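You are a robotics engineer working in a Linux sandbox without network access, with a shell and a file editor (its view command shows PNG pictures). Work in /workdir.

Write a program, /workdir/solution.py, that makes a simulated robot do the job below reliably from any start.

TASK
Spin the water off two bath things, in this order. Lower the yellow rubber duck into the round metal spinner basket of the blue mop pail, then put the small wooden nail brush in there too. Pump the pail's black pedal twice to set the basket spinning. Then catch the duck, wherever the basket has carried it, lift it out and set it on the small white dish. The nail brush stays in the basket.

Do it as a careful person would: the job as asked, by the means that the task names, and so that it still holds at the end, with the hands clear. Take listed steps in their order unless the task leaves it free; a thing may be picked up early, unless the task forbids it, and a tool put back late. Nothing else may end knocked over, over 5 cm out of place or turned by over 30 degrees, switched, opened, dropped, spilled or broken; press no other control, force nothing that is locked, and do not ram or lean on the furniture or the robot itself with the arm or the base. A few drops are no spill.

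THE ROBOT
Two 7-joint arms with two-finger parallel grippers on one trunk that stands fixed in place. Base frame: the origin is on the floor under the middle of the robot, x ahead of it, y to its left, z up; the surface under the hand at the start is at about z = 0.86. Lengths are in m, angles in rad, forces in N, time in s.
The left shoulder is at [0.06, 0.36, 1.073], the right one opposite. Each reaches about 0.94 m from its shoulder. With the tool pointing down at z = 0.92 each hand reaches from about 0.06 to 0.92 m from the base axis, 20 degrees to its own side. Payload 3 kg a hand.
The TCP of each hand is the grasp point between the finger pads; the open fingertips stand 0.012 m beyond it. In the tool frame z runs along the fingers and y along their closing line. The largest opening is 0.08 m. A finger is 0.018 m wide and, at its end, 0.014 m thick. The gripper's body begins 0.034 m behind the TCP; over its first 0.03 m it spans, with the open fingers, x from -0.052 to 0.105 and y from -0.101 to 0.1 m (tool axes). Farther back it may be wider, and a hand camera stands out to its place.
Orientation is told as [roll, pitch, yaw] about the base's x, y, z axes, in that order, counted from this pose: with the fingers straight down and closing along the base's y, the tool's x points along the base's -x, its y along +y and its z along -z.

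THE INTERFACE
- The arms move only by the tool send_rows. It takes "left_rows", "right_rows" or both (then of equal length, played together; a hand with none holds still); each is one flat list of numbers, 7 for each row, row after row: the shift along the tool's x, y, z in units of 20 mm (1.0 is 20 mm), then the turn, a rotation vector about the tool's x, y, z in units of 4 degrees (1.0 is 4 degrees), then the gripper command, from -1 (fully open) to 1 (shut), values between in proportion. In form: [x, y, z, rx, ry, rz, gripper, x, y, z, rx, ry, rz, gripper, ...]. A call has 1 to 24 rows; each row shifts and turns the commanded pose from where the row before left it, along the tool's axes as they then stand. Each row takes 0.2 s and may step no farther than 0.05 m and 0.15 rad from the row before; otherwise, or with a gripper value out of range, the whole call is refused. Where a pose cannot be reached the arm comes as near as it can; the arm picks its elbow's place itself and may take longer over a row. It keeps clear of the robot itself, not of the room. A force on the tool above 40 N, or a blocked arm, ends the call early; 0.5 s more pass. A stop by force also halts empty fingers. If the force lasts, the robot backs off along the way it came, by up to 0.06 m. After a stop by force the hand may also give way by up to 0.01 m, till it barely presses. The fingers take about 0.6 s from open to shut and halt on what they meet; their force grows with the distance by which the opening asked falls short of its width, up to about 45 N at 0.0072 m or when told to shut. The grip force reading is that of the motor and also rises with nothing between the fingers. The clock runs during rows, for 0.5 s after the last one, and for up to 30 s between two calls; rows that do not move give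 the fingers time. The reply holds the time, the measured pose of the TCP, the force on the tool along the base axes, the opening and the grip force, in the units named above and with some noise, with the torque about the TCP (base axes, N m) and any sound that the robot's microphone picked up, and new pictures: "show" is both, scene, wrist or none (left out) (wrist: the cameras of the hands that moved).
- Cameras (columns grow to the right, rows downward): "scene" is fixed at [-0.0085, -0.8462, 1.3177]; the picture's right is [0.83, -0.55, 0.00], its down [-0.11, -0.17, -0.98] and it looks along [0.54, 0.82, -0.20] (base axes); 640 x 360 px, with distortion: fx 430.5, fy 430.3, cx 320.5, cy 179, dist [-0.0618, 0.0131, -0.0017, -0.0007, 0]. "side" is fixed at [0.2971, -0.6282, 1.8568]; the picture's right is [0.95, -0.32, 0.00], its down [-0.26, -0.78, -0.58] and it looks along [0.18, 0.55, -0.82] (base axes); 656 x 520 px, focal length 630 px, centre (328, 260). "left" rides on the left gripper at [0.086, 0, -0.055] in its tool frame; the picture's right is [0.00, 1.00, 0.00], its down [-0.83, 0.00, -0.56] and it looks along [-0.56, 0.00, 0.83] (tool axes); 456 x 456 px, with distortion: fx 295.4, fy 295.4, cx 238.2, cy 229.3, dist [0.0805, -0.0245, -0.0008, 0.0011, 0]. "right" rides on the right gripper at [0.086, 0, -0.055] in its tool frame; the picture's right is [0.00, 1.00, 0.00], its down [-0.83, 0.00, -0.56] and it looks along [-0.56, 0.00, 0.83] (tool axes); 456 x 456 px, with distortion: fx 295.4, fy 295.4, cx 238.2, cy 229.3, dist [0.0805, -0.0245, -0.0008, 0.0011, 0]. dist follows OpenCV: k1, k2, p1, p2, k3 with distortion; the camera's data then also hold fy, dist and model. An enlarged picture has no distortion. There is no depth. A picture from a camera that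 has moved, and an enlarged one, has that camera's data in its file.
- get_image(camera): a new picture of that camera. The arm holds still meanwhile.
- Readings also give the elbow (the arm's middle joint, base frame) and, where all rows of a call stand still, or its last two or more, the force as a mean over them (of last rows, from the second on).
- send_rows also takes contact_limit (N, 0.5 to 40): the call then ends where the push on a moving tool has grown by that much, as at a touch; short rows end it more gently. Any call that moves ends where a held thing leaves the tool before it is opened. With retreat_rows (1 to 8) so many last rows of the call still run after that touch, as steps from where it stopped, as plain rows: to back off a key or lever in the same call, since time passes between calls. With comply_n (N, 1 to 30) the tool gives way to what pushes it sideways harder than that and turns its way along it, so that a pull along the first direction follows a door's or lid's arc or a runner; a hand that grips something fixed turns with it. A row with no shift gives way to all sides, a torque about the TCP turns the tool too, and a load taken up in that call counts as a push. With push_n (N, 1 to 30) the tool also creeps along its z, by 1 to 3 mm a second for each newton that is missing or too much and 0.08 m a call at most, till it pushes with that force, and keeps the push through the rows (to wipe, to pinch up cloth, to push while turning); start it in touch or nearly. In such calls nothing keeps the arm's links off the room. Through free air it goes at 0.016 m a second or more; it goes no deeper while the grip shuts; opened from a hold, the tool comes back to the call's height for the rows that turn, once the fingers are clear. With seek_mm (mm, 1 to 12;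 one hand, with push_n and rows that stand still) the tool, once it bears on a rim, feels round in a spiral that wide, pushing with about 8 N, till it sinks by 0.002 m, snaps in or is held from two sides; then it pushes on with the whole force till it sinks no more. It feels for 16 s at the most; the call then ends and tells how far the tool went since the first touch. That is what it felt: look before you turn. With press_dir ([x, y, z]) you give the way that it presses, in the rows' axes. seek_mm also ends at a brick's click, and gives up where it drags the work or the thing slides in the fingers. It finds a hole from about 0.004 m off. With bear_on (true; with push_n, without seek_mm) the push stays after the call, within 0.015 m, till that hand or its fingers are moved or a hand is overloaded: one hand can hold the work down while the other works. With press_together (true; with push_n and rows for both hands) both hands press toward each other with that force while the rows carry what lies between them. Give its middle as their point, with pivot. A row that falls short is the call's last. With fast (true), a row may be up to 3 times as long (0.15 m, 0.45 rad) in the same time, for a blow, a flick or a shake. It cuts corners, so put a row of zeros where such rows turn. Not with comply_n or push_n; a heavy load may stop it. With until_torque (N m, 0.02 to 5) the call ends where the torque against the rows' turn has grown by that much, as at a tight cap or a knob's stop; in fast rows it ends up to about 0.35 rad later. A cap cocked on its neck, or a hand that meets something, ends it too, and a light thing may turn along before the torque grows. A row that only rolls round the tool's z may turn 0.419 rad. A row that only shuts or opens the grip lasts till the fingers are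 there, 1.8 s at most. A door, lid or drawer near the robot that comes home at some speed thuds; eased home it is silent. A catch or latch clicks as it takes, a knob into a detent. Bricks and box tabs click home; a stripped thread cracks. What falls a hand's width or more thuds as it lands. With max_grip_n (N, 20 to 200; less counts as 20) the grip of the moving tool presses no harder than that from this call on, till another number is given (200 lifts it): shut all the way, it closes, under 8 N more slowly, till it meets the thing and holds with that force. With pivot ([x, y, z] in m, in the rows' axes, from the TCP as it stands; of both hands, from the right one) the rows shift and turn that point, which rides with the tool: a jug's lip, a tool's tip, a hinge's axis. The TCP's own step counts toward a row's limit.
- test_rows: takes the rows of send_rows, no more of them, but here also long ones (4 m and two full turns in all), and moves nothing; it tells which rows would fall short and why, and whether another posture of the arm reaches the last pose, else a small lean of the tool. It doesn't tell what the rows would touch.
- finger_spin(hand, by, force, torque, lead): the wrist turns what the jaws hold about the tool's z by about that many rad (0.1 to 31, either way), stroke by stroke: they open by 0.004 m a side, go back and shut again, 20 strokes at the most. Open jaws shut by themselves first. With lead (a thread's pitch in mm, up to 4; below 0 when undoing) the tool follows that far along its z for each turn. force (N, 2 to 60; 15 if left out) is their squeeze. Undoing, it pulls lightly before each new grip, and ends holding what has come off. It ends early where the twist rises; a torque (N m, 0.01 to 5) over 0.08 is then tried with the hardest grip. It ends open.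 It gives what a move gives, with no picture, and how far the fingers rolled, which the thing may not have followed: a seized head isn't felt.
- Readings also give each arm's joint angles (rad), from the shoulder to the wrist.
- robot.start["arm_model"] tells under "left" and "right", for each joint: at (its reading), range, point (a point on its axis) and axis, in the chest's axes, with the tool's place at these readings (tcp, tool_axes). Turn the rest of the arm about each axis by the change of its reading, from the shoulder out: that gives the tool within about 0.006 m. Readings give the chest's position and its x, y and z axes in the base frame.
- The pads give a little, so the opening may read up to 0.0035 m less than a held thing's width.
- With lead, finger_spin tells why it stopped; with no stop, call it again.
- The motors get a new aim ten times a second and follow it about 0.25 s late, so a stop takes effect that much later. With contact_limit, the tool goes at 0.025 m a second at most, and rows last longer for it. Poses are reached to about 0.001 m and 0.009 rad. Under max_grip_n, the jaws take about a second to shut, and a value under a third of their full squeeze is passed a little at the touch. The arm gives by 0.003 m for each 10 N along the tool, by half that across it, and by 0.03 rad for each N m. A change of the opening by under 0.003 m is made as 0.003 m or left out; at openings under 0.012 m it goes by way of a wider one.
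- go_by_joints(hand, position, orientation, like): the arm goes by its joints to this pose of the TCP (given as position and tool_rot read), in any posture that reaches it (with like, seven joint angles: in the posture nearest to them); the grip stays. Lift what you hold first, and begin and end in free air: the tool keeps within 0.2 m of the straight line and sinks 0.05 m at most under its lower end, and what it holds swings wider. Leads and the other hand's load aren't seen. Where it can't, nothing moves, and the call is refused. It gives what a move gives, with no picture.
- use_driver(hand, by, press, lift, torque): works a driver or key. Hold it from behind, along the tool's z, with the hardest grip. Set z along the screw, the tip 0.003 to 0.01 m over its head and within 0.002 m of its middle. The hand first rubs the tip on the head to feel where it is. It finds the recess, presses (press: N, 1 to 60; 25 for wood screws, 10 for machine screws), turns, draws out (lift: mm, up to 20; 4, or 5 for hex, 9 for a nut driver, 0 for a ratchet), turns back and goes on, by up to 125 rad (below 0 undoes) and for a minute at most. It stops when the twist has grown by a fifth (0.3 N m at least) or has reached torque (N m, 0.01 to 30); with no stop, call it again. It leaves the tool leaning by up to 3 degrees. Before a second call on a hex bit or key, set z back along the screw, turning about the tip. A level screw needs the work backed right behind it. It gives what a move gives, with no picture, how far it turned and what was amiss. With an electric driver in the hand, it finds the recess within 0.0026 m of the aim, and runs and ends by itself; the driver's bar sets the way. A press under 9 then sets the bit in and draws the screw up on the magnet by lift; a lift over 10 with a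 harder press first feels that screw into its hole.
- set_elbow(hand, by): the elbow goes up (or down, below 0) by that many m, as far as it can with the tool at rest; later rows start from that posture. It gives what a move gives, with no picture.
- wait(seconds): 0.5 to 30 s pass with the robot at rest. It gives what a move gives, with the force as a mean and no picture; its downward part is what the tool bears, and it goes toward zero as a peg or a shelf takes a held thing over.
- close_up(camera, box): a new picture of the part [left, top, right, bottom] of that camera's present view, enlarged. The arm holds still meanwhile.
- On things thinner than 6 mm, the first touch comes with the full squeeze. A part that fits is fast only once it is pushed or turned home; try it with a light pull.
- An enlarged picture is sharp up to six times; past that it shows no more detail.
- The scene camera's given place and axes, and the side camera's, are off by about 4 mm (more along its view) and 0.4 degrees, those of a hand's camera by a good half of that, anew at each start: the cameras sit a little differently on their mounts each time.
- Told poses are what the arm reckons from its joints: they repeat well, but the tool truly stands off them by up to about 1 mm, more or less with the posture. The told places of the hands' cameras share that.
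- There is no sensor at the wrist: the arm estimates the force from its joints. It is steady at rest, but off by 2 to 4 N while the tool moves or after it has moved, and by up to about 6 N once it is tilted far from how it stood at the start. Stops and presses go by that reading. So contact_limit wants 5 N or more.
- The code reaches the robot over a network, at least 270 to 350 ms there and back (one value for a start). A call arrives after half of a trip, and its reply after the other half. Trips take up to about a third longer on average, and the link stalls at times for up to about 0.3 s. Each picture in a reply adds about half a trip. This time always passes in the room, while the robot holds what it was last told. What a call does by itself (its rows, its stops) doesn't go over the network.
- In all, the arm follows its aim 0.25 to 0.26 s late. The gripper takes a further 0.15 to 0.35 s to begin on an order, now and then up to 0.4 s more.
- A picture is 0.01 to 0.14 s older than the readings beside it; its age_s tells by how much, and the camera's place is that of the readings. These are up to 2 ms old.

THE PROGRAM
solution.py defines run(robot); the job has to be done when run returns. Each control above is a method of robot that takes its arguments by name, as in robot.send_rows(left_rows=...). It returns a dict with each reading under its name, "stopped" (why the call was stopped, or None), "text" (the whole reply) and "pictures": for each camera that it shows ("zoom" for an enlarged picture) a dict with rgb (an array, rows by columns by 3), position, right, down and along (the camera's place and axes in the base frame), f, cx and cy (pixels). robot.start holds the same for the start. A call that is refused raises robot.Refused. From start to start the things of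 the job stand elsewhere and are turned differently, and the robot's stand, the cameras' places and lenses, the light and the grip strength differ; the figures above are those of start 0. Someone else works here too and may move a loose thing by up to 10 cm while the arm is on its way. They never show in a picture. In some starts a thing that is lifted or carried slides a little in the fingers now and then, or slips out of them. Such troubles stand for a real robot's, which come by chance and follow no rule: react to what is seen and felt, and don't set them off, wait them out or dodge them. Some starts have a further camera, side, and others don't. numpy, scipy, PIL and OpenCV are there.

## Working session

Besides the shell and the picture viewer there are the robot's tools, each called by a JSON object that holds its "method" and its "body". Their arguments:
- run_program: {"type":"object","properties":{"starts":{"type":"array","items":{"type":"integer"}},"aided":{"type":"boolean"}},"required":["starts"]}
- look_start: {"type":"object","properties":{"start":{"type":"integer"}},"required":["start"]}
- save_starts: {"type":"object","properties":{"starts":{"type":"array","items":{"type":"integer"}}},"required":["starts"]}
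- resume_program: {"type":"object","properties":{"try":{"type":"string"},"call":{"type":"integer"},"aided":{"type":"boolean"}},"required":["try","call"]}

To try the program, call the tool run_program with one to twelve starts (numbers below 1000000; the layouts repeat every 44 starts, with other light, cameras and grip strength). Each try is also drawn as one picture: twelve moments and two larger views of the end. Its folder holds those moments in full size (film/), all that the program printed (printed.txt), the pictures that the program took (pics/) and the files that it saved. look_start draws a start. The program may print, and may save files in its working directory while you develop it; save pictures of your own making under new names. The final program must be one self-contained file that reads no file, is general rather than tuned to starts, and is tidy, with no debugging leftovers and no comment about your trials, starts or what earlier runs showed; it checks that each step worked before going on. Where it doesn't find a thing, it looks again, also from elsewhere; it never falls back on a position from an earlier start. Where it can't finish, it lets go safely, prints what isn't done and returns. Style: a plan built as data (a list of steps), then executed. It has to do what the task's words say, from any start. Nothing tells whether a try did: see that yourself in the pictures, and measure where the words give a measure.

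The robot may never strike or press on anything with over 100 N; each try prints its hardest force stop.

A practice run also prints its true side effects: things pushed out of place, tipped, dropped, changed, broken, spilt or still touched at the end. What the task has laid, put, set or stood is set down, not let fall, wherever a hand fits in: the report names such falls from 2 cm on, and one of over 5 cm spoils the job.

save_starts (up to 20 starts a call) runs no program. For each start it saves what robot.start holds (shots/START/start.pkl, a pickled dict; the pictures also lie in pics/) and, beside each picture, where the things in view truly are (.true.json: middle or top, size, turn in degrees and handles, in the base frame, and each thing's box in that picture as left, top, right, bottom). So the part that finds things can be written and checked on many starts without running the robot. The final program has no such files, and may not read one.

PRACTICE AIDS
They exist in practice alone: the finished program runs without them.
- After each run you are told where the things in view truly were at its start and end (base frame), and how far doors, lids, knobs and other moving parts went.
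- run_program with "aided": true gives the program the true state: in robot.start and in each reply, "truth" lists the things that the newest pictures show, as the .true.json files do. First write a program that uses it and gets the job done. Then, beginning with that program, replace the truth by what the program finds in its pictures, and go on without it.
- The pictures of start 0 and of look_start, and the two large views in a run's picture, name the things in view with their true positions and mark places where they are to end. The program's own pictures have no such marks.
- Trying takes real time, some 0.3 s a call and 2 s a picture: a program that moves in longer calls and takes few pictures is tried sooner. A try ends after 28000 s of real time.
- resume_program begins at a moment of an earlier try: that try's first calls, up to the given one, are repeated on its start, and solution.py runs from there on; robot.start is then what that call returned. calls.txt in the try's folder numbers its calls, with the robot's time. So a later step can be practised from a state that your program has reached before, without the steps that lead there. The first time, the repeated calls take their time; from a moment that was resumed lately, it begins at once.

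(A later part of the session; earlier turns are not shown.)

```bash
cd /workdir && wc -l src/*.py && cat src/a_geometry.py src/b_shapes.py
```

```text
  145 src/a_geometry.py
  129 src/b_shapes.py
  180 src/c_views.py
  250 src/d_scene.py
  161 src/e_arm.py
  390 src/f_planner.py
  389 src/g_job.py
 1644 total
"""Spin the water off a rubber duck and a nail brush in the basket of a mop pail.

The job is the list PLAN at the end of this file. Things are found by fitting their outlines
to the pictures of the hand cameras, and every grip and set-down is picked from many
candidates by reach and free room. Lengths are in m and angles in rad; a pose is a 4 x 4
matrix in the base frame, and most helpers take whole stacks of poses.
"""
from contextlib import contextmanager
from dataclasses import dataclass
from functools import cached_property
from typing import Callable

import cv2
import numpy as np
from scipy import ndimage
from scipy.optimize import least_squares
from scipy.spatial.distance import cdist
from scipy.spatial.transform import Rotation

AHEAD, LEFT, UP = np.eye(3)
FLAT = AHEAD + LEFT

COUNTER = 0.86
BASKET_FLOOR = COUNTER + 0.118
BASKET_RIM = COUNTER + 0.205
PAIL_RIM = COUNTER + 0.24
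DISH_FLOOR = COUNTER + 0.004
TRAVEL_HEIGHT = PAIL_RIM + 0.09
LOW_CARRY = 0.045
BASKET_RADIUS = 0.098
PAIL_FOOT, PAIL_MOUTH, PAIL_RADIUS = 0.126, 0.133, 0.14
PEDAL_PIVOT, PEDAL_TREAD = np.array([0.163, 0.0, 0.085]), np.array([0.088, 0.0, 0.007])
PEDAL_SLOPE, PEDAL_TRAVEL = np.radians([12, 42])
CAMERA_PLACE, CAMERA_SLANT = np.array([0.086, 0.0, -0.055]), np.radians(34)
WIDE_OPEN = 0.08


class Setback(Exception):
    """One attempt went wrong; the step looks again and repeats it."""


class Failure(Exception):
    """A step cannot be finished."""


# ---------------------------------------------------------------------------- geometry

def dot(a, b):
    return np.einsum("...i,...i", a, b)


def length(vectors):
    return np.sqrt(dot(vectors, vectors))


def unit(vectors):
    return vectors / np.maximum(length(vectors), 1e-9)[..., None]


def apart(a, b):
    """Distance between points as seen from above."""
    return length((a - b)[..., :2])


def bearing(vectors):
    return np.arctan2(vectors[..., 1], vectors[..., 0])


def wrap(angle):
    return (angle + np.pi) % (2 * np.pi) - np.pi


def ramp(value, zero, one):
    return np.clip((value - zero) / (one - zero), 0, 1)


def only(allowed):
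    """A cost that rules out what isn't allowed."""
    return np.where(allowed, 0.0, np.inf)


def around(count):
    return np.arange(count) * 2 * np.pi / count


def combinations(*options):
    """Every combination of the options, as one flat array for each of them."""
    return [grid.ravel() for grid in np.meshgrid(*options, indexing="ij")]


def ring(radius, height, count):
    angles = around(count)
    return np.c_[radius * np.cos(angles), radius * np.sin(angles), np.full(count, height)]


def shift(offsets):
    poses = np.tile(np.eye(4), np.shape(offsets)[:-1] + (1, 1))
    poses[..., :3, 3] = offsets
    return poses


def turn(axis, angle=1.0):
    vectors = np.asarray(axis) * np.asarray(angle)[..., None]
    poses = shift(np.zeros(vectors.shape))
    matrices = Rotation.from_rotvec(vectors.reshape(-1, 3)).as_matrix()
    poses[..., :3, :3] = matrices.reshape(vectors.shape + (3,))
    return poses


def origin(poses):
    return poses[..., :3, 3]


def axis(poses, index):
    return poses[..., :3, index]


def moved_to(poses, positions):
    return shift(positions - origin(poses)) @ poses


def placed(poses, points):
    """The points of a body, as they lie when the body has these poses."""
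    return points @ np.swapaxes(poses[..., :3, :3], -1, -2) + poses[..., None, :3, 3]


def tool_pose(heading, pitch=0.0, roll=0.0):
    """The hand with its camera looking toward heading; pitch swings the fingers back, roll aside."""
    return turn(UP, heading) @ turn(LEFT, pitch + np.pi) @ turn(AHEAD, roll)


def blob(centre, radii, box=(0, 0, 0), pitch=0.0):
    """Points on an ellipsoid or, given a box's half sizes, on that box rounded by it."""
    index = np.arange(300) + 0.5
    rise, swing = 1 - index / 150, index * np.pi * (3 - np.sqrt(5))
    width = np.sqrt(1 - rise ** 2)
    ball = np.c_[width * np.cos(swing), width * np.sin(swing), rise]
    return placed(shift(centre) @ turn(LEFT, pitch), ball * radii + np.sign(ball) * box)


def balls(start, end, radius, count):
    """A row of balls, each as x, y, z and radius."""
    return np.c_[np.linspace(start, end, count), np.full(count, radius)]


# ------------------------------------------------------------------------------ shapes

def silhouette(points, eye):
    """The corners of a convex part's outline, and the outward normal of each of its edges."""
    ahead = unit(points.mean(axis=0) - eye)
    right = unit(np.cross(ahead, [0.1, 0.9, 0.4]))
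    local = (points - eye) @ np.c_[right, np.cross(ahead, right), ahead]
    flat = 1000 * local[:, :2] / np.maximum(local[:, 2:], 0.005)
    corners = points[cv2.convexHull(flat.astype(np.float32), returnPoints=False)[:, 0]]
    return corners, unit(np.cross(np.roll(corners, -1, axis=0) - corners, corners - eye))


def in_silhouette(normals, eye, points, margin=0.0):
    """Which points the eye sees within a silhouette, widened by the margin."""
    return np.all((points - eye) @ normals.T < margin, axis=-1)


@dataclass(frozen=True, eq=False)
class Shape:
    """What a thing looks like, in its own frame."""
    patches: dict          # for each colour, the convex parts that have it
    core: tuple            # height and inner and outer radius of a ring of the first colour
    radius: float          # of the room that it takes on the counter
    rests: tuple = ((0.0, 0.0),)   # roll and height of the frame for each way it can lie
    yaws: int = 1          # how many turns about the vertical a search has to try
    step: float = 0.004    # spacing of outline points and of searched places
    middle: tuple = (0.0, 0.0, 0.0)  # its centre of mass
    body: np.ndarray = None        # balls that stand for it when room is reckoned
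    hull: np.ndarray = None        # points of which the lowest one meets the floor first
    tilt: float = 0.0              # how aslant it may be set down
    bounce: tuple = (0.0, 0.0, 0.0)  # how far it rolls on along its own axes, per height of a fall
    slack: tuple = (0.01, 0.01, 1e-4, 1e-3, 1e-3, 0.2)   # how far a fit may shift and turn it
    weight: float = 1.0            # on the score of a fit; less where other things look alike

    @property
    def parts(self):
        return [part for parts in self.patches.values() for part in parts]

    def centre(self, poses):
        return placed(poses, np.array([self.middle]))[..., 0, :]

    def resting(self, roll, height, yaw, centre, floor):
        """The pose in which it lies on a floor, with its centre of mass over the given one."""
        pose = shift(UP * (floor + height)) @ turn(UP, yaw) @ turn(AHEAD, roll)
        return shift((centre - self.centre(pose)) * FLAT) @ pose

    def settled(self, pose, floor):
        """How it comes to lie when it is let go in this pose."""
        rest = max(self.rests, key=lambda rest: pose[2, 1:3] @ [np.sin(rest[0]), np.cos(rest[0])])
        return self.resting(*rest, bearing(axis(pose, 0)), self.centre(pose), floor)

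    def outline(self, pose, eye):
        """For each colour, points along its visible outline and their outward normals."""
        for colour, parts in self.patches.items():
            hulls = [silhouette(placed(pose, part), eye) for part in parts]
            points, normals = [], []
            for corners, outward in hulls:
                edges = np.roll(corners, -1, axis=0) - corners
                spans = length(np.cross(edges, unit(corners - eye)))
                marks = np.arange(0, spans.sum() - 1e-6, self.step)
                edge = np.searchsorted(np.cumsum(spans), marks, side="right")
                share = (marks - np.cumsum(spans)[edge]) / spans[edge] + 1
                points.append(corners[edge] + share[:, None] * edges[edge])
                normals.append(outward[edge])
            points, normals = np.vstack(points), np.vstack(normals)
            inner = np.any([in_silhouette(outward, eye, points, -2e-4)
                            for _, outward in hulls], axis=0)
            yield colour, points[~inner], normals[~inner]

    def hides(self, pose, eye, points):
        within = [in_silhouette(silhouette(placed(pose, part), eye)[1], eye, points, 0.003)
                  for part in self.parts]
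        return np.any(within, axis=0) & (length(points - eye) > length(origin(pose) - eye) - 0.02)


DUCK_HEAD = np.array([0.0162, 0.0, 0.0534])
DUCK_BEAK = blob([0.0369, 0, 0.0508], [0.0067, 0.0143, 0.0045])
DUCK_BODY = np.maximum(blob([-0.0046, 0, 0.0199], [0.0354, 0.035, 0.0228]), [-1, -1, 0])
DUCK = Shape(
    patches={"yellow": [blob(DUCK_HEAD, 0.0217), DUCK_BEAK, DUCK_BODY,
                        blob([-0.0228, 0, 0.0202], [0.0237, 0.03, 0.0164], pitch=0.68)],
             "orange": [DUCK_BEAK]},
    core=(0.03, 0.0, 0.02), radius=0.046, yaws=24, middle=(0.0, 0.0, 0.03), hull=DUCK_BODY, tilt=0.25,
    bounce=(0.9, 0.0, -3.0),
    rests=((0.0, 0.0), (np.pi / 2, 0.034), (-np.pi / 2, 0.034)),
    body=np.vstack([np.r_[DUCK_HEAD, 0.022], balls([0.036, -0.007, 0.051], [0.036, 0.007, 0.051], 0.008, 2),
                    np.c_[ring(0.014, 0.021, 6) - 0.005 * AHEAD, np.full(6, 0.021)],
                    balls([-0.026, -0.01, 0.02], [-0.026, 0.01, 0.02], 0.017, 2)]))
BRUSH = Shape(
    patches={"wood": [blob([0, 0, 0.0065], [0.0124, 0.0124, 0.0051], box=[0.035, 0.0056, 0.0065])]},
    core=(0.024, 0.0, 0.014), radius=0.05, yaws=24, hull=blob([0, 0, 0], 0.002, box=[0.044, 0.014, 0.015]), tilt=0.55,
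    rests=((0.0, 0.017), (np.pi / 2, 0.018), (np.pi, 0.017)),
    body=np.vstack([balls([-0.031, 0, 0], [0.031, 0, 0], 0.018, 7),
                    np.c_[(*combinations([-0.04, 0.04], [-0.01, 0.01], [-0.01, 0.01]), np.full(8, 0.008))]]))
DISH = Shape(
    patches={"white": [np.vstack([ring(0.052, 0.012, 60), ring(0.035, 0.0, 30)])]},
    core=(0.008, 0.0, 0.04), radius=0.052, weight=0.72)
PAIL = Shape(
    patches={"blue": [np.vstack([ring(PAIL_RADIUS, PAIL_RIM - COUNTER, 90), ring(PAIL_FOOT, 0.0, 90)])],
             "metal": [ring(0.1045, BASKET_RIM + 0.002 - COUNTER, 90)]},
    core=(PAIL_RIM - COUNTER, 0.125, PAIL_RADIUS), radius=0.15, step=0.008,
    slack=(0.01, 0.01, 0.004, 1e-3, 1e-3, 1e-3))
PEDAL = Shape(
    patches={"black": [placed(shift(PEDAL_PIVOT) @ turn(LEFT, -PEDAL_SLOPE),
                              blob([0.055, 0, 0.002], 0.003, box=[0.052, 0.031, 0.002]))]},
    core=None, radius=0.065, middle=(0.215, 0.0, 0.095), slack=(0.003, 0.003, 1e-4, 1e-3, 1e-3, 0.2),
    body=np.vstack([balls([0.14, 0, height], [0.245, 0, height], 0.042, 4) for height in (0.03, 0.08)]))
SHAPES = {"pail": PAIL, "duck": DUCK, "brush": BRUSH, "dish": DISH, "pedal": PEDAL}


@dataclass
class Fit:
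    """A pose for a shape, and how well its outline then agrees with the pictures."""
    score: float = 0.0
    pose: np.ndarray = None

    @property
    def likely(self):
        return self.score > 0.12

    @property
    def sure(self):
        return self.score > 0.26


def best_of(fits):
    return max(fits, key=lambda fit: fit.score, default=Fit())
```

```bash
cd /workdir && cat src/c_views.py src/d_scene.py
```

```text
# ---------------------------------------------------------------------------- pictures

DISC = cv2.getStructuringElement(cv2.MORPH_ELLIPSE, (7, 7))


def grain(rgb):
    """How speckled the picture is at each pixel; the border of a plain surface stays sharp."""
    grey = cv2.GaussianBlur(rgb.mean(axis=2), (0, 0), 0.7) + 15
    speckle = np.log(cv2.morphologyEx(grey, cv2.MORPH_CLOSE, DISC) / cv2.morphologyEx(grey, cv2.MORPH_OPEN, DISC))
    return cv2.medianBlur(speckle, 5)


def mottle(rgb):
    """How much the picture varies in every direction around each pixel; lines and edges don't count."""
    grey = np.log(cv2.GaussianBlur(rgb.mean(axis=2), (0, 0), 0.9) + 30)
    return cv2.blur(np.sqrt(np.maximum(cv2.cornerMinEigenVal(grey, 5), 0)), (3, 3))


def counter_look(rgb):
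    """Colour, grain and mottle of the counter, the most mottled of the dull surfaces in view."""
    smooth, mottled = cv2.blur(rgb, (9, 9)), mottle(rgb)
    even = cv2.erode(mottled, DISC, iterations=3)
    dull = (smooth.min(axis=2) >= 0.55 * smooth.max(axis=2)) & (smooth.mean(axis=2) > 30)
    chosen = dull & (even >= np.percentile(even[dull], 80))
    return np.median(np.dstack([smooth, grain(rgb), mottled])[chosen], axis=0)


def bare_counter(rgb, look):
    """The large patches that look like the counter's top."""
    balanced = (cv2.blur(rgb, (7, 7)) + 2) / look[:3]
    alike = (balanced.min(axis=2) > 0.72 * balanced.max(axis=2)) & (balanced.mean(axis=2) > 0.2)
    mask = cv2.medianBlur((alike & (mottle(rgb) > 0.35 * look[4])).astype(np.uint8), 7)
    plain = ndimage.binary_opening(grain(rgb) < 0.25 * look[3])
    mask[ndimage.binary_dilation(plain, iterations=3)] = 0
    mask = cv2.erode(cv2.morphologyEx(mask, cv2.MORPH_OPEN, DISC, iterations=2), DISC)
    _, labels, stats, _ = cv2.connectedComponentsWithStats(mask)
    return mask * (stats[labels, cv2.CC_STAT_AREA] > 1500)


def colour_maps(rgb, look):
    """For each colour of the job, how much each pixel has of it, from 0 to 1."""
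    def within(quantity, *limits):
        return np.interp(quantity, limits, [0, 1, 1, 0])

    balanced = (cv2.GaussianBlur(rgb, (0, 0), 0.8) + 2) / look[:3].astype(np.float32)
    hue, saturation, value = cv2.split(cv2.cvtColor(balanced, cv2.COLOR_RGB2HSV))
    speckle = grain(rgb) / look[3]
    brightness = np.sqrt(ramp(value, 0.08, 1.8))
    # Ratios of the channels tell wood from yellow in light and shade alike.
    red, warm = np.log(balanced[..., 0] / balanced[..., 1]), np.log(balanced[..., 1] / balanced[..., 2])
    tint = np.degrees(np.arctan2(red, warm))
    orange = ramp(red, 0.45, 0.75) * ramp(warm, 0.0, 0.3) * ramp(value, 0.1, 0.3)
    yellow = within(tint, -18, -8, 12, 22) * ramp(warm, 0.35, 1.4)
    wood = within(tint, 10, 18, 38, 50) * ramp(red + warm, 0.15, 0.45) * ramp(red, 0.9, 0.6)
    blue = within(hue, 180, 192, 215, 232) * ramp(saturation, 0.15, 0.5) * ramp(value, 0.02, 0.08)
    # The pedal is glossy: it looks dark, or grey and smooth where it mirrors a lamp.
    dark = ramp(cv2.morphologyEx(value, cv2.MORPH_CLOSE, DISC) ** 0.5, 1.1, 0.45)
    black = np.maximum(0.65 * dark, ramp(speckle, 0.6, 0.25) * ramp(value, 2.5, 1.2)) * (1 - blue)
    return {"yellow": np.maximum(yellow, orange) * brightness, "orange": orange, "wood": wood * brightness,
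            "blue": blue, "metal": (1 - blue) * ramp(value, 0.1, 0.4),
            "white": ramp(speckle, 0.52, 0.17) * ramp(value, 0.25, 0.8) * ramp(saturation, 0.35, 0.18),
            "black": black,
            "bare": bare_counter(rgb, look)}


class Camera:
    """One camera: how the counter looks to it, and how far it sits off its told place."""

    def __init__(self):
        self.mount = np.eye(4)
        self.looks, self.features, self.matches = [], [], []

    def view(self, picture, opening=None, overview=False):
        """Makes a view of a picture; an overview of the counter also teaches the camera."""
        rgb = picture["rgb"].astype(np.float32)
        if overview:
            self.looks.append(counter_look(rgb))
        view = View(picture, self, colour_maps(rgb, max(self.looks, key=lambda look: look[4])))
        if opening is not None:
            view.mask_fingers(opening)
            if overview:
                self.match(view, picture["rgb"])
                self.calibrate()
        return view

    def on_counter(self, told, rays, mount):
        poses = told @ mount
        rays = (poses[..., :3, :3] @ rays[..., None])[..., 0]
        return origin(poses) + rays * (COUNTER - origin(poses)[..., 2:]) / np.minimum(rays[:, 2:], -0.2)

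    def match(self, view, rgb):
        """Pairs specks of the counter in this view with the same specks in earlier ones."""
        grey, bare = cv2.cvtColor(rgb, cv2.COLOR_RGB2GRAY), (view.maps["bare"] > 0).astype(np.uint8)
        keys, marks = cv2.SIFT_create(contrastThreshold=0.02).detectAndCompute(grey, bare)
        if len(keys) < 20:
            return
        rays = view.rays(np.array([key.pt for key in keys]) - 0.25)
        for told, earlier_rays, earlier_marks in self.features[-6:]:
            pairs = np.array([(best.queryIdx, best.trainIdx)
                              for best, second in cv2.BFMatcher().knnMatch(marks, earlier_marks, k=2)
                              if best.distance < 0.78 * second.distance], int).reshape(-1, 2)
            here, there = rays[pairs[:, 0]], earlier_rays[pairs[:, 1]]
            spots = [1000 * self.on_counter(*seen, self.mount)[:, :2].copy()
                     for seen in ((view.told, here), (told, there))]
            close = np.flatnonzero(apart(*spots) < 20)
            if len(close) >= 20:
                _, alike = cv2.findHomography(spots[0][close], spots[1][close], cv2.RANSAC, 2.0)
                close = close[alike.ravel() > 0]
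            if len(close) >= 20:
                self.matches.append((view.told, here[close], told, there[close]))
        self.features.append((view.told, rays, marks))

    def calibrate(self):
        """Finds the mount that brings paired specks together; the arm itself errs a little too."""
        def mount(error):
            return shift(error[:3] * 0.0025) @ turn(error[3:] * 0.004)

        def residuals(error):
            guess, parts = mount(error), [error]
            for pair in self.matches:
                misses = self.on_counter(*pair[:2], guess) - self.on_counter(*pair[2:], guess)
                parts.append((misses - 0.9 * misses.mean(axis=0)).ravel() * 1e4 / len(misses) ** 0.5)
            return np.concatenate(parts)

        if self.matches:
            self.mount = mount(least_squares(residuals, np.zeros(6), bounds=(-4, 4)).x)


class View:
    """One picture, as colour maps, and the place it was taken from."""

    def __init__(self, picture, camera, maps):
        self.camera = camera
        self.maps = {name: image.astype(np.float32) for name, image in maps.items()}
        left, _, right = np.linalg.svd(np.c_[picture["right"], picture["down"], picture["along"]])
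        self.told = shift(np.asarray(picture["position"]))
        self.told[:3, :3] = left @ right
        self.focus = np.array([picture["f"], picture.get("fy") or picture["f"]])
        self.centre = np.array([picture["cx"], picture["cy"]])
        self.distortion = np.zeros(5) if picture.get("dist") is None else np.asarray(picture["dist"], float)

    @property
    def eye(self):
        return origin(self.told @ self.camera.mount)

    def pixel_size(self, point):
        return length(point - self.eye) / self.focus[0]

    def rays(self, pixels):
        ideal = cv2.undistortPoints(((pixels - self.centre) / self.focus)[:, None], np.eye(3), self.distortion)
        return np.c_[ideal[:, 0], np.ones(len(pixels))]

    def pixels(self, local):
        """Column and row of points given in the camera's frame; far outside if out of view."""
        depth = np.maximum(local[..., 2], 1e-3)
        x, y = local[..., 0] / depth, local[..., 1] / depth
        k1, k2, p1, p2, k3 = self.distortion
        r2 = x * x + y * y
        gain = np.where(r2 < 1.6, 1 + r2 * (k1 + r2 * (k2 + r2 * k3)), 10)
        return np.stack([x * gain + 2 * p1 * x * y + p2 * (r2 + 2 * x * x),
                         y * gain + 2 * p2 * x * y + p1 * (r2 + 2 * y * y)], axis=-1) * self.focus + self.centre

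    def sample(self, colour, points):
        """The colour's map at these points; not a number where the picture doesn't show them."""
        pixels = self.pixels(placed(np.linalg.inv(self.told @ self.camera.mount), points))
        return ndimage.map_coordinates(self.maps[colour], [pixels[..., 1], pixels[..., 0]], order=1, cval=np.nan)

    def mask_fingers(self, opening):
        along = np.array([-np.sin(CAMERA_SLANT), 0, np.cos(CAMERA_SLANT)])
        mask = np.zeros(self.maps["blue"].shape, np.uint8)
        for side in (-1, 1):
            corners = np.array([[x, side * (opening / 2 + y), z] for x in (-0.011, 0.011)
                                for y, z in ((0, 0.013), (0.017, 0.013), (0, -0.034), (0.032, -0.034))])
            pixels = self.pixels((corners - CAMERA_PLACE) @ np.c_[LEFT, np.cross(along, LEFT), along])
            cv2.fillConvexPoly(mask, cv2.convexHull(pixels.astype(np.int32)), 1)
        mask = cv2.dilate(mask, np.ones((17, 17), np.uint8)) > 0
        for image in self.maps.values():
            image[mask] = np.nan


# ------------------------------------------------------------------------------- scene

class Counter:
    """The counter's front edge, and how high the other things on it stand."""

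    CELL = 0.01
    LEVELS = 9      # what stands higher than so many cells counts as high as the pail
    CORNER = np.array([-0.1, -1.15, COUNTER])

    def __init__(self):
        self.cells = self.CORNER + self.CELL * np.moveaxis(np.mgrid[:135, :230, :1], 0, -1)[:, :, 0]
        self.levels = np.full(self.cells.shape[:2], self.LEVELS)
        self.seen = np.zeros(self.levels.shape, bool)
        self.clean = np.zeros(self.levels.shape, bool)   # seen bare from so near that small things show
        self.inward, self.edge, self.field = AHEAD, 0.0, None

    def depth(self, points):
        """How far the points lie behind the front edge."""
        return points @ self.inward - self.edge

    def carve(self, view):
        """Nothing stands in the way of a ray that ends on bare counter."""
        bare = view.sample("bare", self.cells)
        self.seen |= np.isfinite(bare)
        self.clean |= (bare > 0.9) & (length(self.cells - view.eye) < 0.52)
        for level in reversed(range(self.LEVELS)):
            clear = view.sample("bare", self.cells + UP * level * self.CELL) > 0.9
            self.levels[clear & (self.levels > level)] = level
        self.revise()

    def clear(self, centre, radius):
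        """Takes a thing of the job out of the map."""
        under = apart(self.cells, centre) < radius
        self.levels[under], self.clean[under] = 0, True
        self.revise()

    def revise(self):
        """The counter runs along the longest straight border of its bare top."""
        self.field = None
        top = ndimage.binary_opening(self.levels == 0, np.ones((7, 7)))
        border = self.cells[top & ndimage.binary_dilation(self.seen & (self.levels > 0))]
        if len(border):
            inwards = ring(1.0, 0.0, 360)[abs(wrap(around(360))) < 1.2]
            votes = [np.convolve(np.bincount(((border @ inward + 2) / self.CELL).astype(int)), [1, 2, 1]).max()
                     for inward in inwards]
            self.inward = inwards[np.argmax(votes)]
            depths = self.cells[self.seen | top] @ self.inward
            order = np.argsort(depths)
            self.edge = depths[order][np.argmin(np.cumsum(top[self.seen | top][order] - 0.1))]

    def room(self, points):
        """Distance from the points to whatever else stands on the counter."""
        if self.field is None:
            levels = np.where(self.levels < self.LEVELS, self.levels, (PAIL_RIM - COUNTER) / self.CELL)
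            levels[(self.depth(self.cells) < 0.04) | (self.levels < 2)] = 0
            self.field = ndimage.distance_transform_edt(np.arange(36) >= levels[..., None]) * self.CELL
        index = np.moveaxis(points - self.CORNER, -1, 0) / self.CELL
        return ndimage.map_coordinates(self.field, index, order=1, mode="nearest") - self.CELL / 2

    def free_spots(self):
        """Places on bare counter with room for a thing."""
        roomy = ndimage.distance_transform_edt(self.clean) * self.CELL > 0.045
        spots = self.cells[::3, ::3][roomy[::3, ::3]]
        return spots[(self.depth(spots) > 0.07) & (self.depth(spots) < 0.25)]

    def lookouts(self, centre):
        """Places along the front of the counter, to both sides of the centre."""
        middle = centre * FLAT + (0.14 - self.depth(centre)) * self.inward + UP * COUNTER
        return middle + np.outer([-0.45, -0.25, 0.0, 0.25, 0.5, 0.7], np.cross(UP, self.inward))


class Scene:
    """Where the things of the job are, and how to find them in views."""

    SLACK_IN_HAND = (0.0015, 0.001, 0.0005, 0.03, 0.04, 0.15)
    SLACK_PROPPED = (0.01, 0.01, 0.004, 0.15, 0.15, 0.2)

    def __init__(self):
        self.counter = Counter()
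        self.poses = {}

    def note(self, name, pose):
        self.poses[name] = moved_to(pose, origin(pose) * FLAT + UP * COUNTER) if name == "pail" else pose
        self.counter.clear(self.spot(name), SHAPES[name].radius + 0.02)

    @contextmanager
    def supposing(self, name, pose):
        before, self.poses[name] = self.poses[name], pose
        yield
        self.poses[name] = before

    def spot(self, name):
        return SHAPES[name].centre(self.poses[name])

    def in_pail(self, point):
        return apart(point, self.spot("pail")) < PAIL_MOUTH

    def floor_under(self, shape, point):
        if shape not in (DUCK, BRUSH):
            return COUNTER
        if self.in_pail(point):
            return BASKET_FLOOR
        return DISH_FLOOR if "dish" in self.poses and apart(point, self.spot("dish")) < 0.03 else COUNTER

    def behind_pail(self, eye, points):
        """Which points the pail or its basket hides from the eye."""
        if "pail" not in self.poses:
            return np.zeros((eye - points).shape[:-1], bool)
        centre, rays = self.spot("pail"), eye - points

        def rising_to(height):
            return points + rays * np.clip((height - points[..., 2:]) / np.maximum(rays[..., 2:], 1e-3), 0, 1)

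        run = (rising_to(PAIL_RIM) - points) * FLAT
        share = np.clip(dot(centre - points, run) / (dot(run, run) + 1e-9), 0, 1)
        wall = PAIL_FOOT + (PAIL_RADIUS - PAIL_FOOT) * share + 0.003
        from_outside = apart(points + share[..., None] * run, centre) < wall
        from_inside = (apart(points + run, centre) > PAIL_MOUTH - 0.003) | (
            (points[..., 2] < BASKET_RIM - 0.005) & (apart(rising_to(BASKET_RIM), centre) > BASKET_RADIUS - 0.003))
        return np.where(apart(points, centre) < PAIL_FOOT - 0.01, from_inside, from_outside)

    def outlines(self, shape, pose, views):
        """The unhidden pieces of a shape's outline, as view, colour, points and normals."""
        for view in views:
            eye = view.eye
            for colour, points, normals in shape.outline(pose, eye):
                hidden = self.behind_pail(eye, points) & (shape is not PAIL)
                for name in self.poses.keys() & {"duck", "brush"}:
                    if SHAPES[name] is not shape and apart(self.spot(name), origin(pose)) < 0.15:
                        hidden |= SHAPES[name].hides(self.poses[name], eye, points)
                if not hidden.all():
                    yield view, colour, points[~hidden], normals[~hidden]

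    def contrast(self, shape, pose, views, offsets=np.zeros((1, 3)), width=0.002):
        """How much more of its colour lies inside the outline than outside, for each offset."""
        total, count = np.zeros((2, len(offsets)))
        for view, colour, points, normals in self.outlines(shape, pose, views):
            across = normals * max(width, 2.5 * view.pixel_size(origin(pose)))
            points = points + offsets[:, None]
            drop = view.sample(colour, points - across) - view.sample(colour, points + across)
            total += np.nansum(drop, axis=1)
            count += np.isfinite(drop).sum(axis=1)
        return shape.weight * total / (count + 10)

    def refine(self, shape, pose, views, slack=None, frame=None):
        """Draws the outline onto the nearest edges, as far as the slack in the frame's axes allows."""
        frame = shift(origin(pose)) if frame is None else frame
        pivot, axes, drift = origin(frame), frame[:3, :3], np.zeros(6)
        # A seventh unknown takes up how much light and blur swell or shrink the outline.
        firmness = 1 / np.r_[slack or shape.slack, 0.002]
        for reach in (0.008, 0.006, 0.004, 0.003):
            rows, misses = [np.diag(firmness)], [-firmness * np.r_[drift, 0]]
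            steps = np.linspace(-reach, reach, 17)
            for view, colour, points, normals in self.outlines(shape, pose, views):
                pixel = view.pixel_size(origin(pose))
                lines = points[:, None] + normals[:, None] * steps[:, None]
                across = normals[:, None] * max(1.2 * pixel, steps[1] - steps[0])
                drop = view.sample(colour, lines - across) - view.sample(colour, lines + across)
                seen = np.isfinite(drop).all(axis=1)
                drop, points, normals = np.maximum(drop[seen], 0), points[seen], normals[seen]
                votes = (drop * (1 - 0.5 * (steps / reach) ** 2)) ** 4 + 1e-12
                miss = votes @ steps / votes.sum(axis=1)
                trust = ramp(drop.max(axis=1), 0.05, 0.3) / np.hypot(1, 2.5 * miss / reach) / (0.002 + 2 * pixel)
                levers = np.c_[normals @ axes, np.cross(points - pivot, normals) @ axes, np.ones(len(miss))]
                rows.append(levers * trust[:, None])
                misses.append(miss * trust)
            change = np.linalg.lstsq(np.vstack(rows), np.concatenate(misses), rcond=None)[0][:6]
            drift += change
            pose = shift(pivot + axes @ change[:3]) @ turn(axes @ change[3:]) @ shift(-pivot) @ pose
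        return Fit(self.contrast(shape, pose, views)[0], pose)

    def slide(self, shape, pose, views):
        """The best of the poses that lie a few steps beside this one."""
        steps = np.arange(-5, 6) * shape.step
        offsets = np.c_[tuple(combinations(steps, steps, [0.0]))]
        scores = self.contrast(shape, pose, views, offsets, shape.step)
        return Fit(scores.max(), shift(offsets[scores.argmax()]) @ pose)

    def track(self, name, views):
        """Fits a resting thing close to where it was last seen."""
        return self.best_near(SHAPES[name], [self.poses[name]], views)

    def track_in_hand(self, name, tool, view):
        """Fits a held thing; that it has sunk or swung in the fingers has to fit clearly better."""
        shape, held = SHAPES[name], np.linalg.inv(tool) @ self.poses[name]
        trials = []
        for swing, sink in zip(*combinations(np.arange(-2, 3) * 0.22, [0, 0.005, 0.01])):
            pose = tool @ turn(LEFT, swing) @ shift(sink * UP) @ held
            fit = self.refine(shape, pose, [view], self.SLACK_IN_HAND, tool)
            trials.append(Fit(fit.score * (0.65 if swing else 0.75 if sink else 1), fit.pose))
        return best_of(trials)

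    def leads(self, shape, views, centre, radius, floor):
        """The places around the centre where a patch of the shape's colour has about its size."""
        cell = 0.005
        height, inner, outer = shape.core
        span = np.arange(-radius - shape.radius, radius + shape.radius, cell)
        x, y = np.meshgrid(span, span, indexing="ij")
        points = np.stack([x + centre[0], y + centre[1], np.full(x.shape, floor + height)], axis=-1)
        layers = np.array([view.sample(next(iter(shape.patches)), points) for view in views])
        possible = np.hypot(x, y) < radius
        if shape is not PAIL:
            layers[np.array([self.behind_pail(view.eye, points) for view in views])] = np.nan
            depth = self.counter.depth(points)
            possible &= (self.in_pail(points) == (floor == BASKET_FLOOR)) & (depth > -0.12) & (depth < 0.4)
        colour = np.nansum(layers, axis=0) / (np.isfinite(layers).sum(axis=0) + 0.3)
        size = int((shape.radius + 0.025) / cell)
        spread = np.hypot(*np.mgrid[-size:size + 1, -size:size + 1]) * cell
        core, margin = (spread >= inner) & (spread <= outer), (spread > shape.radius) & (spread <= size * cell)
        merit = cv2.filter2D(colour, -1, core / core.sum() - 0.8 * margin / margin.sum()) * possible
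        peaks = (merit == ndimage.maximum_filter(merit, 11)) & (merit > 0.08)
        return list(points[peaks][np.argsort(-merit[peaks])[:3]])

    def match(self, shape, views, lead):
        """Tries each way for the shape to rest near the lead."""
        floor = self.floor_under(shape, lead)
        poses = [shape.resting(*rest, yaw, lead, floor) for rest in shape.rests for yaw in around(shape.yaws)]
        return self.best_near(shape, poses, views)

    def examine(self, shape, views, lead):
        """The same, but a loose thing may also be propped on something, if that fits clearly better."""
        resting = self.match(shape, views, lead)
        if shape not in (DUCK, BRUSH):
            return resting
        floor, middle = self.floor_under(shape, lead) + 0.004, shift(shape.middle)
        tips = middle @ turn(ring(1.0, 0.0, 4), 0.45) @ np.linalg.inv(middle)
        poses = [shape.resting(*shape.rests[0], yaw, lead, floor) @ tip
                 for yaw in around(shape.yaws) for tip in tips]
        propped = self.best_near(shape, poses, views, self.SLACK_PROPPED)
        return propped if 0.8 * propped.score > resting.score else resting

    def best_near(self, shape, poses, views, slack=None):
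        trials = sorted((self.slide(shape, pose, views) for pose in poses), key=lambda fit: -fit.score)
        return best_of(self.refine(shape, fit.pose, views, slack) for fit in trials[:5])

    def search(self, name, views, centre, radius):
        """The best fit of a thing within the radius of the centre, on the counter or in the basket."""
        shape = SHAPES[name]
        leads = self.leads(shape, views, centre, radius, COUNTER)
        if shape in (DUCK, BRUSH) and apart(centre, self.spot("pail")) < radius + BASKET_RADIUS:
            leads += self.leads(shape, views, self.spot("pail"), BASKET_RADIUS - 0.02, BASKET_FLOOR)
        return best_of(self.match(shape, views, lead) for lead in leads)

    def search_pedal(self, views):
        """The best fit of the pedal, as a pose at the pail's foot that points along it."""
        poses = shift(self.spot("pail")) @ turn(UP, around(120))
        rough = best_of(Fit(self.contrast(PEDAL, pose, views, width=0.006)[0], pose) for pose in poses)
        return self.refine(PEDAL, rough.pose, views)
```

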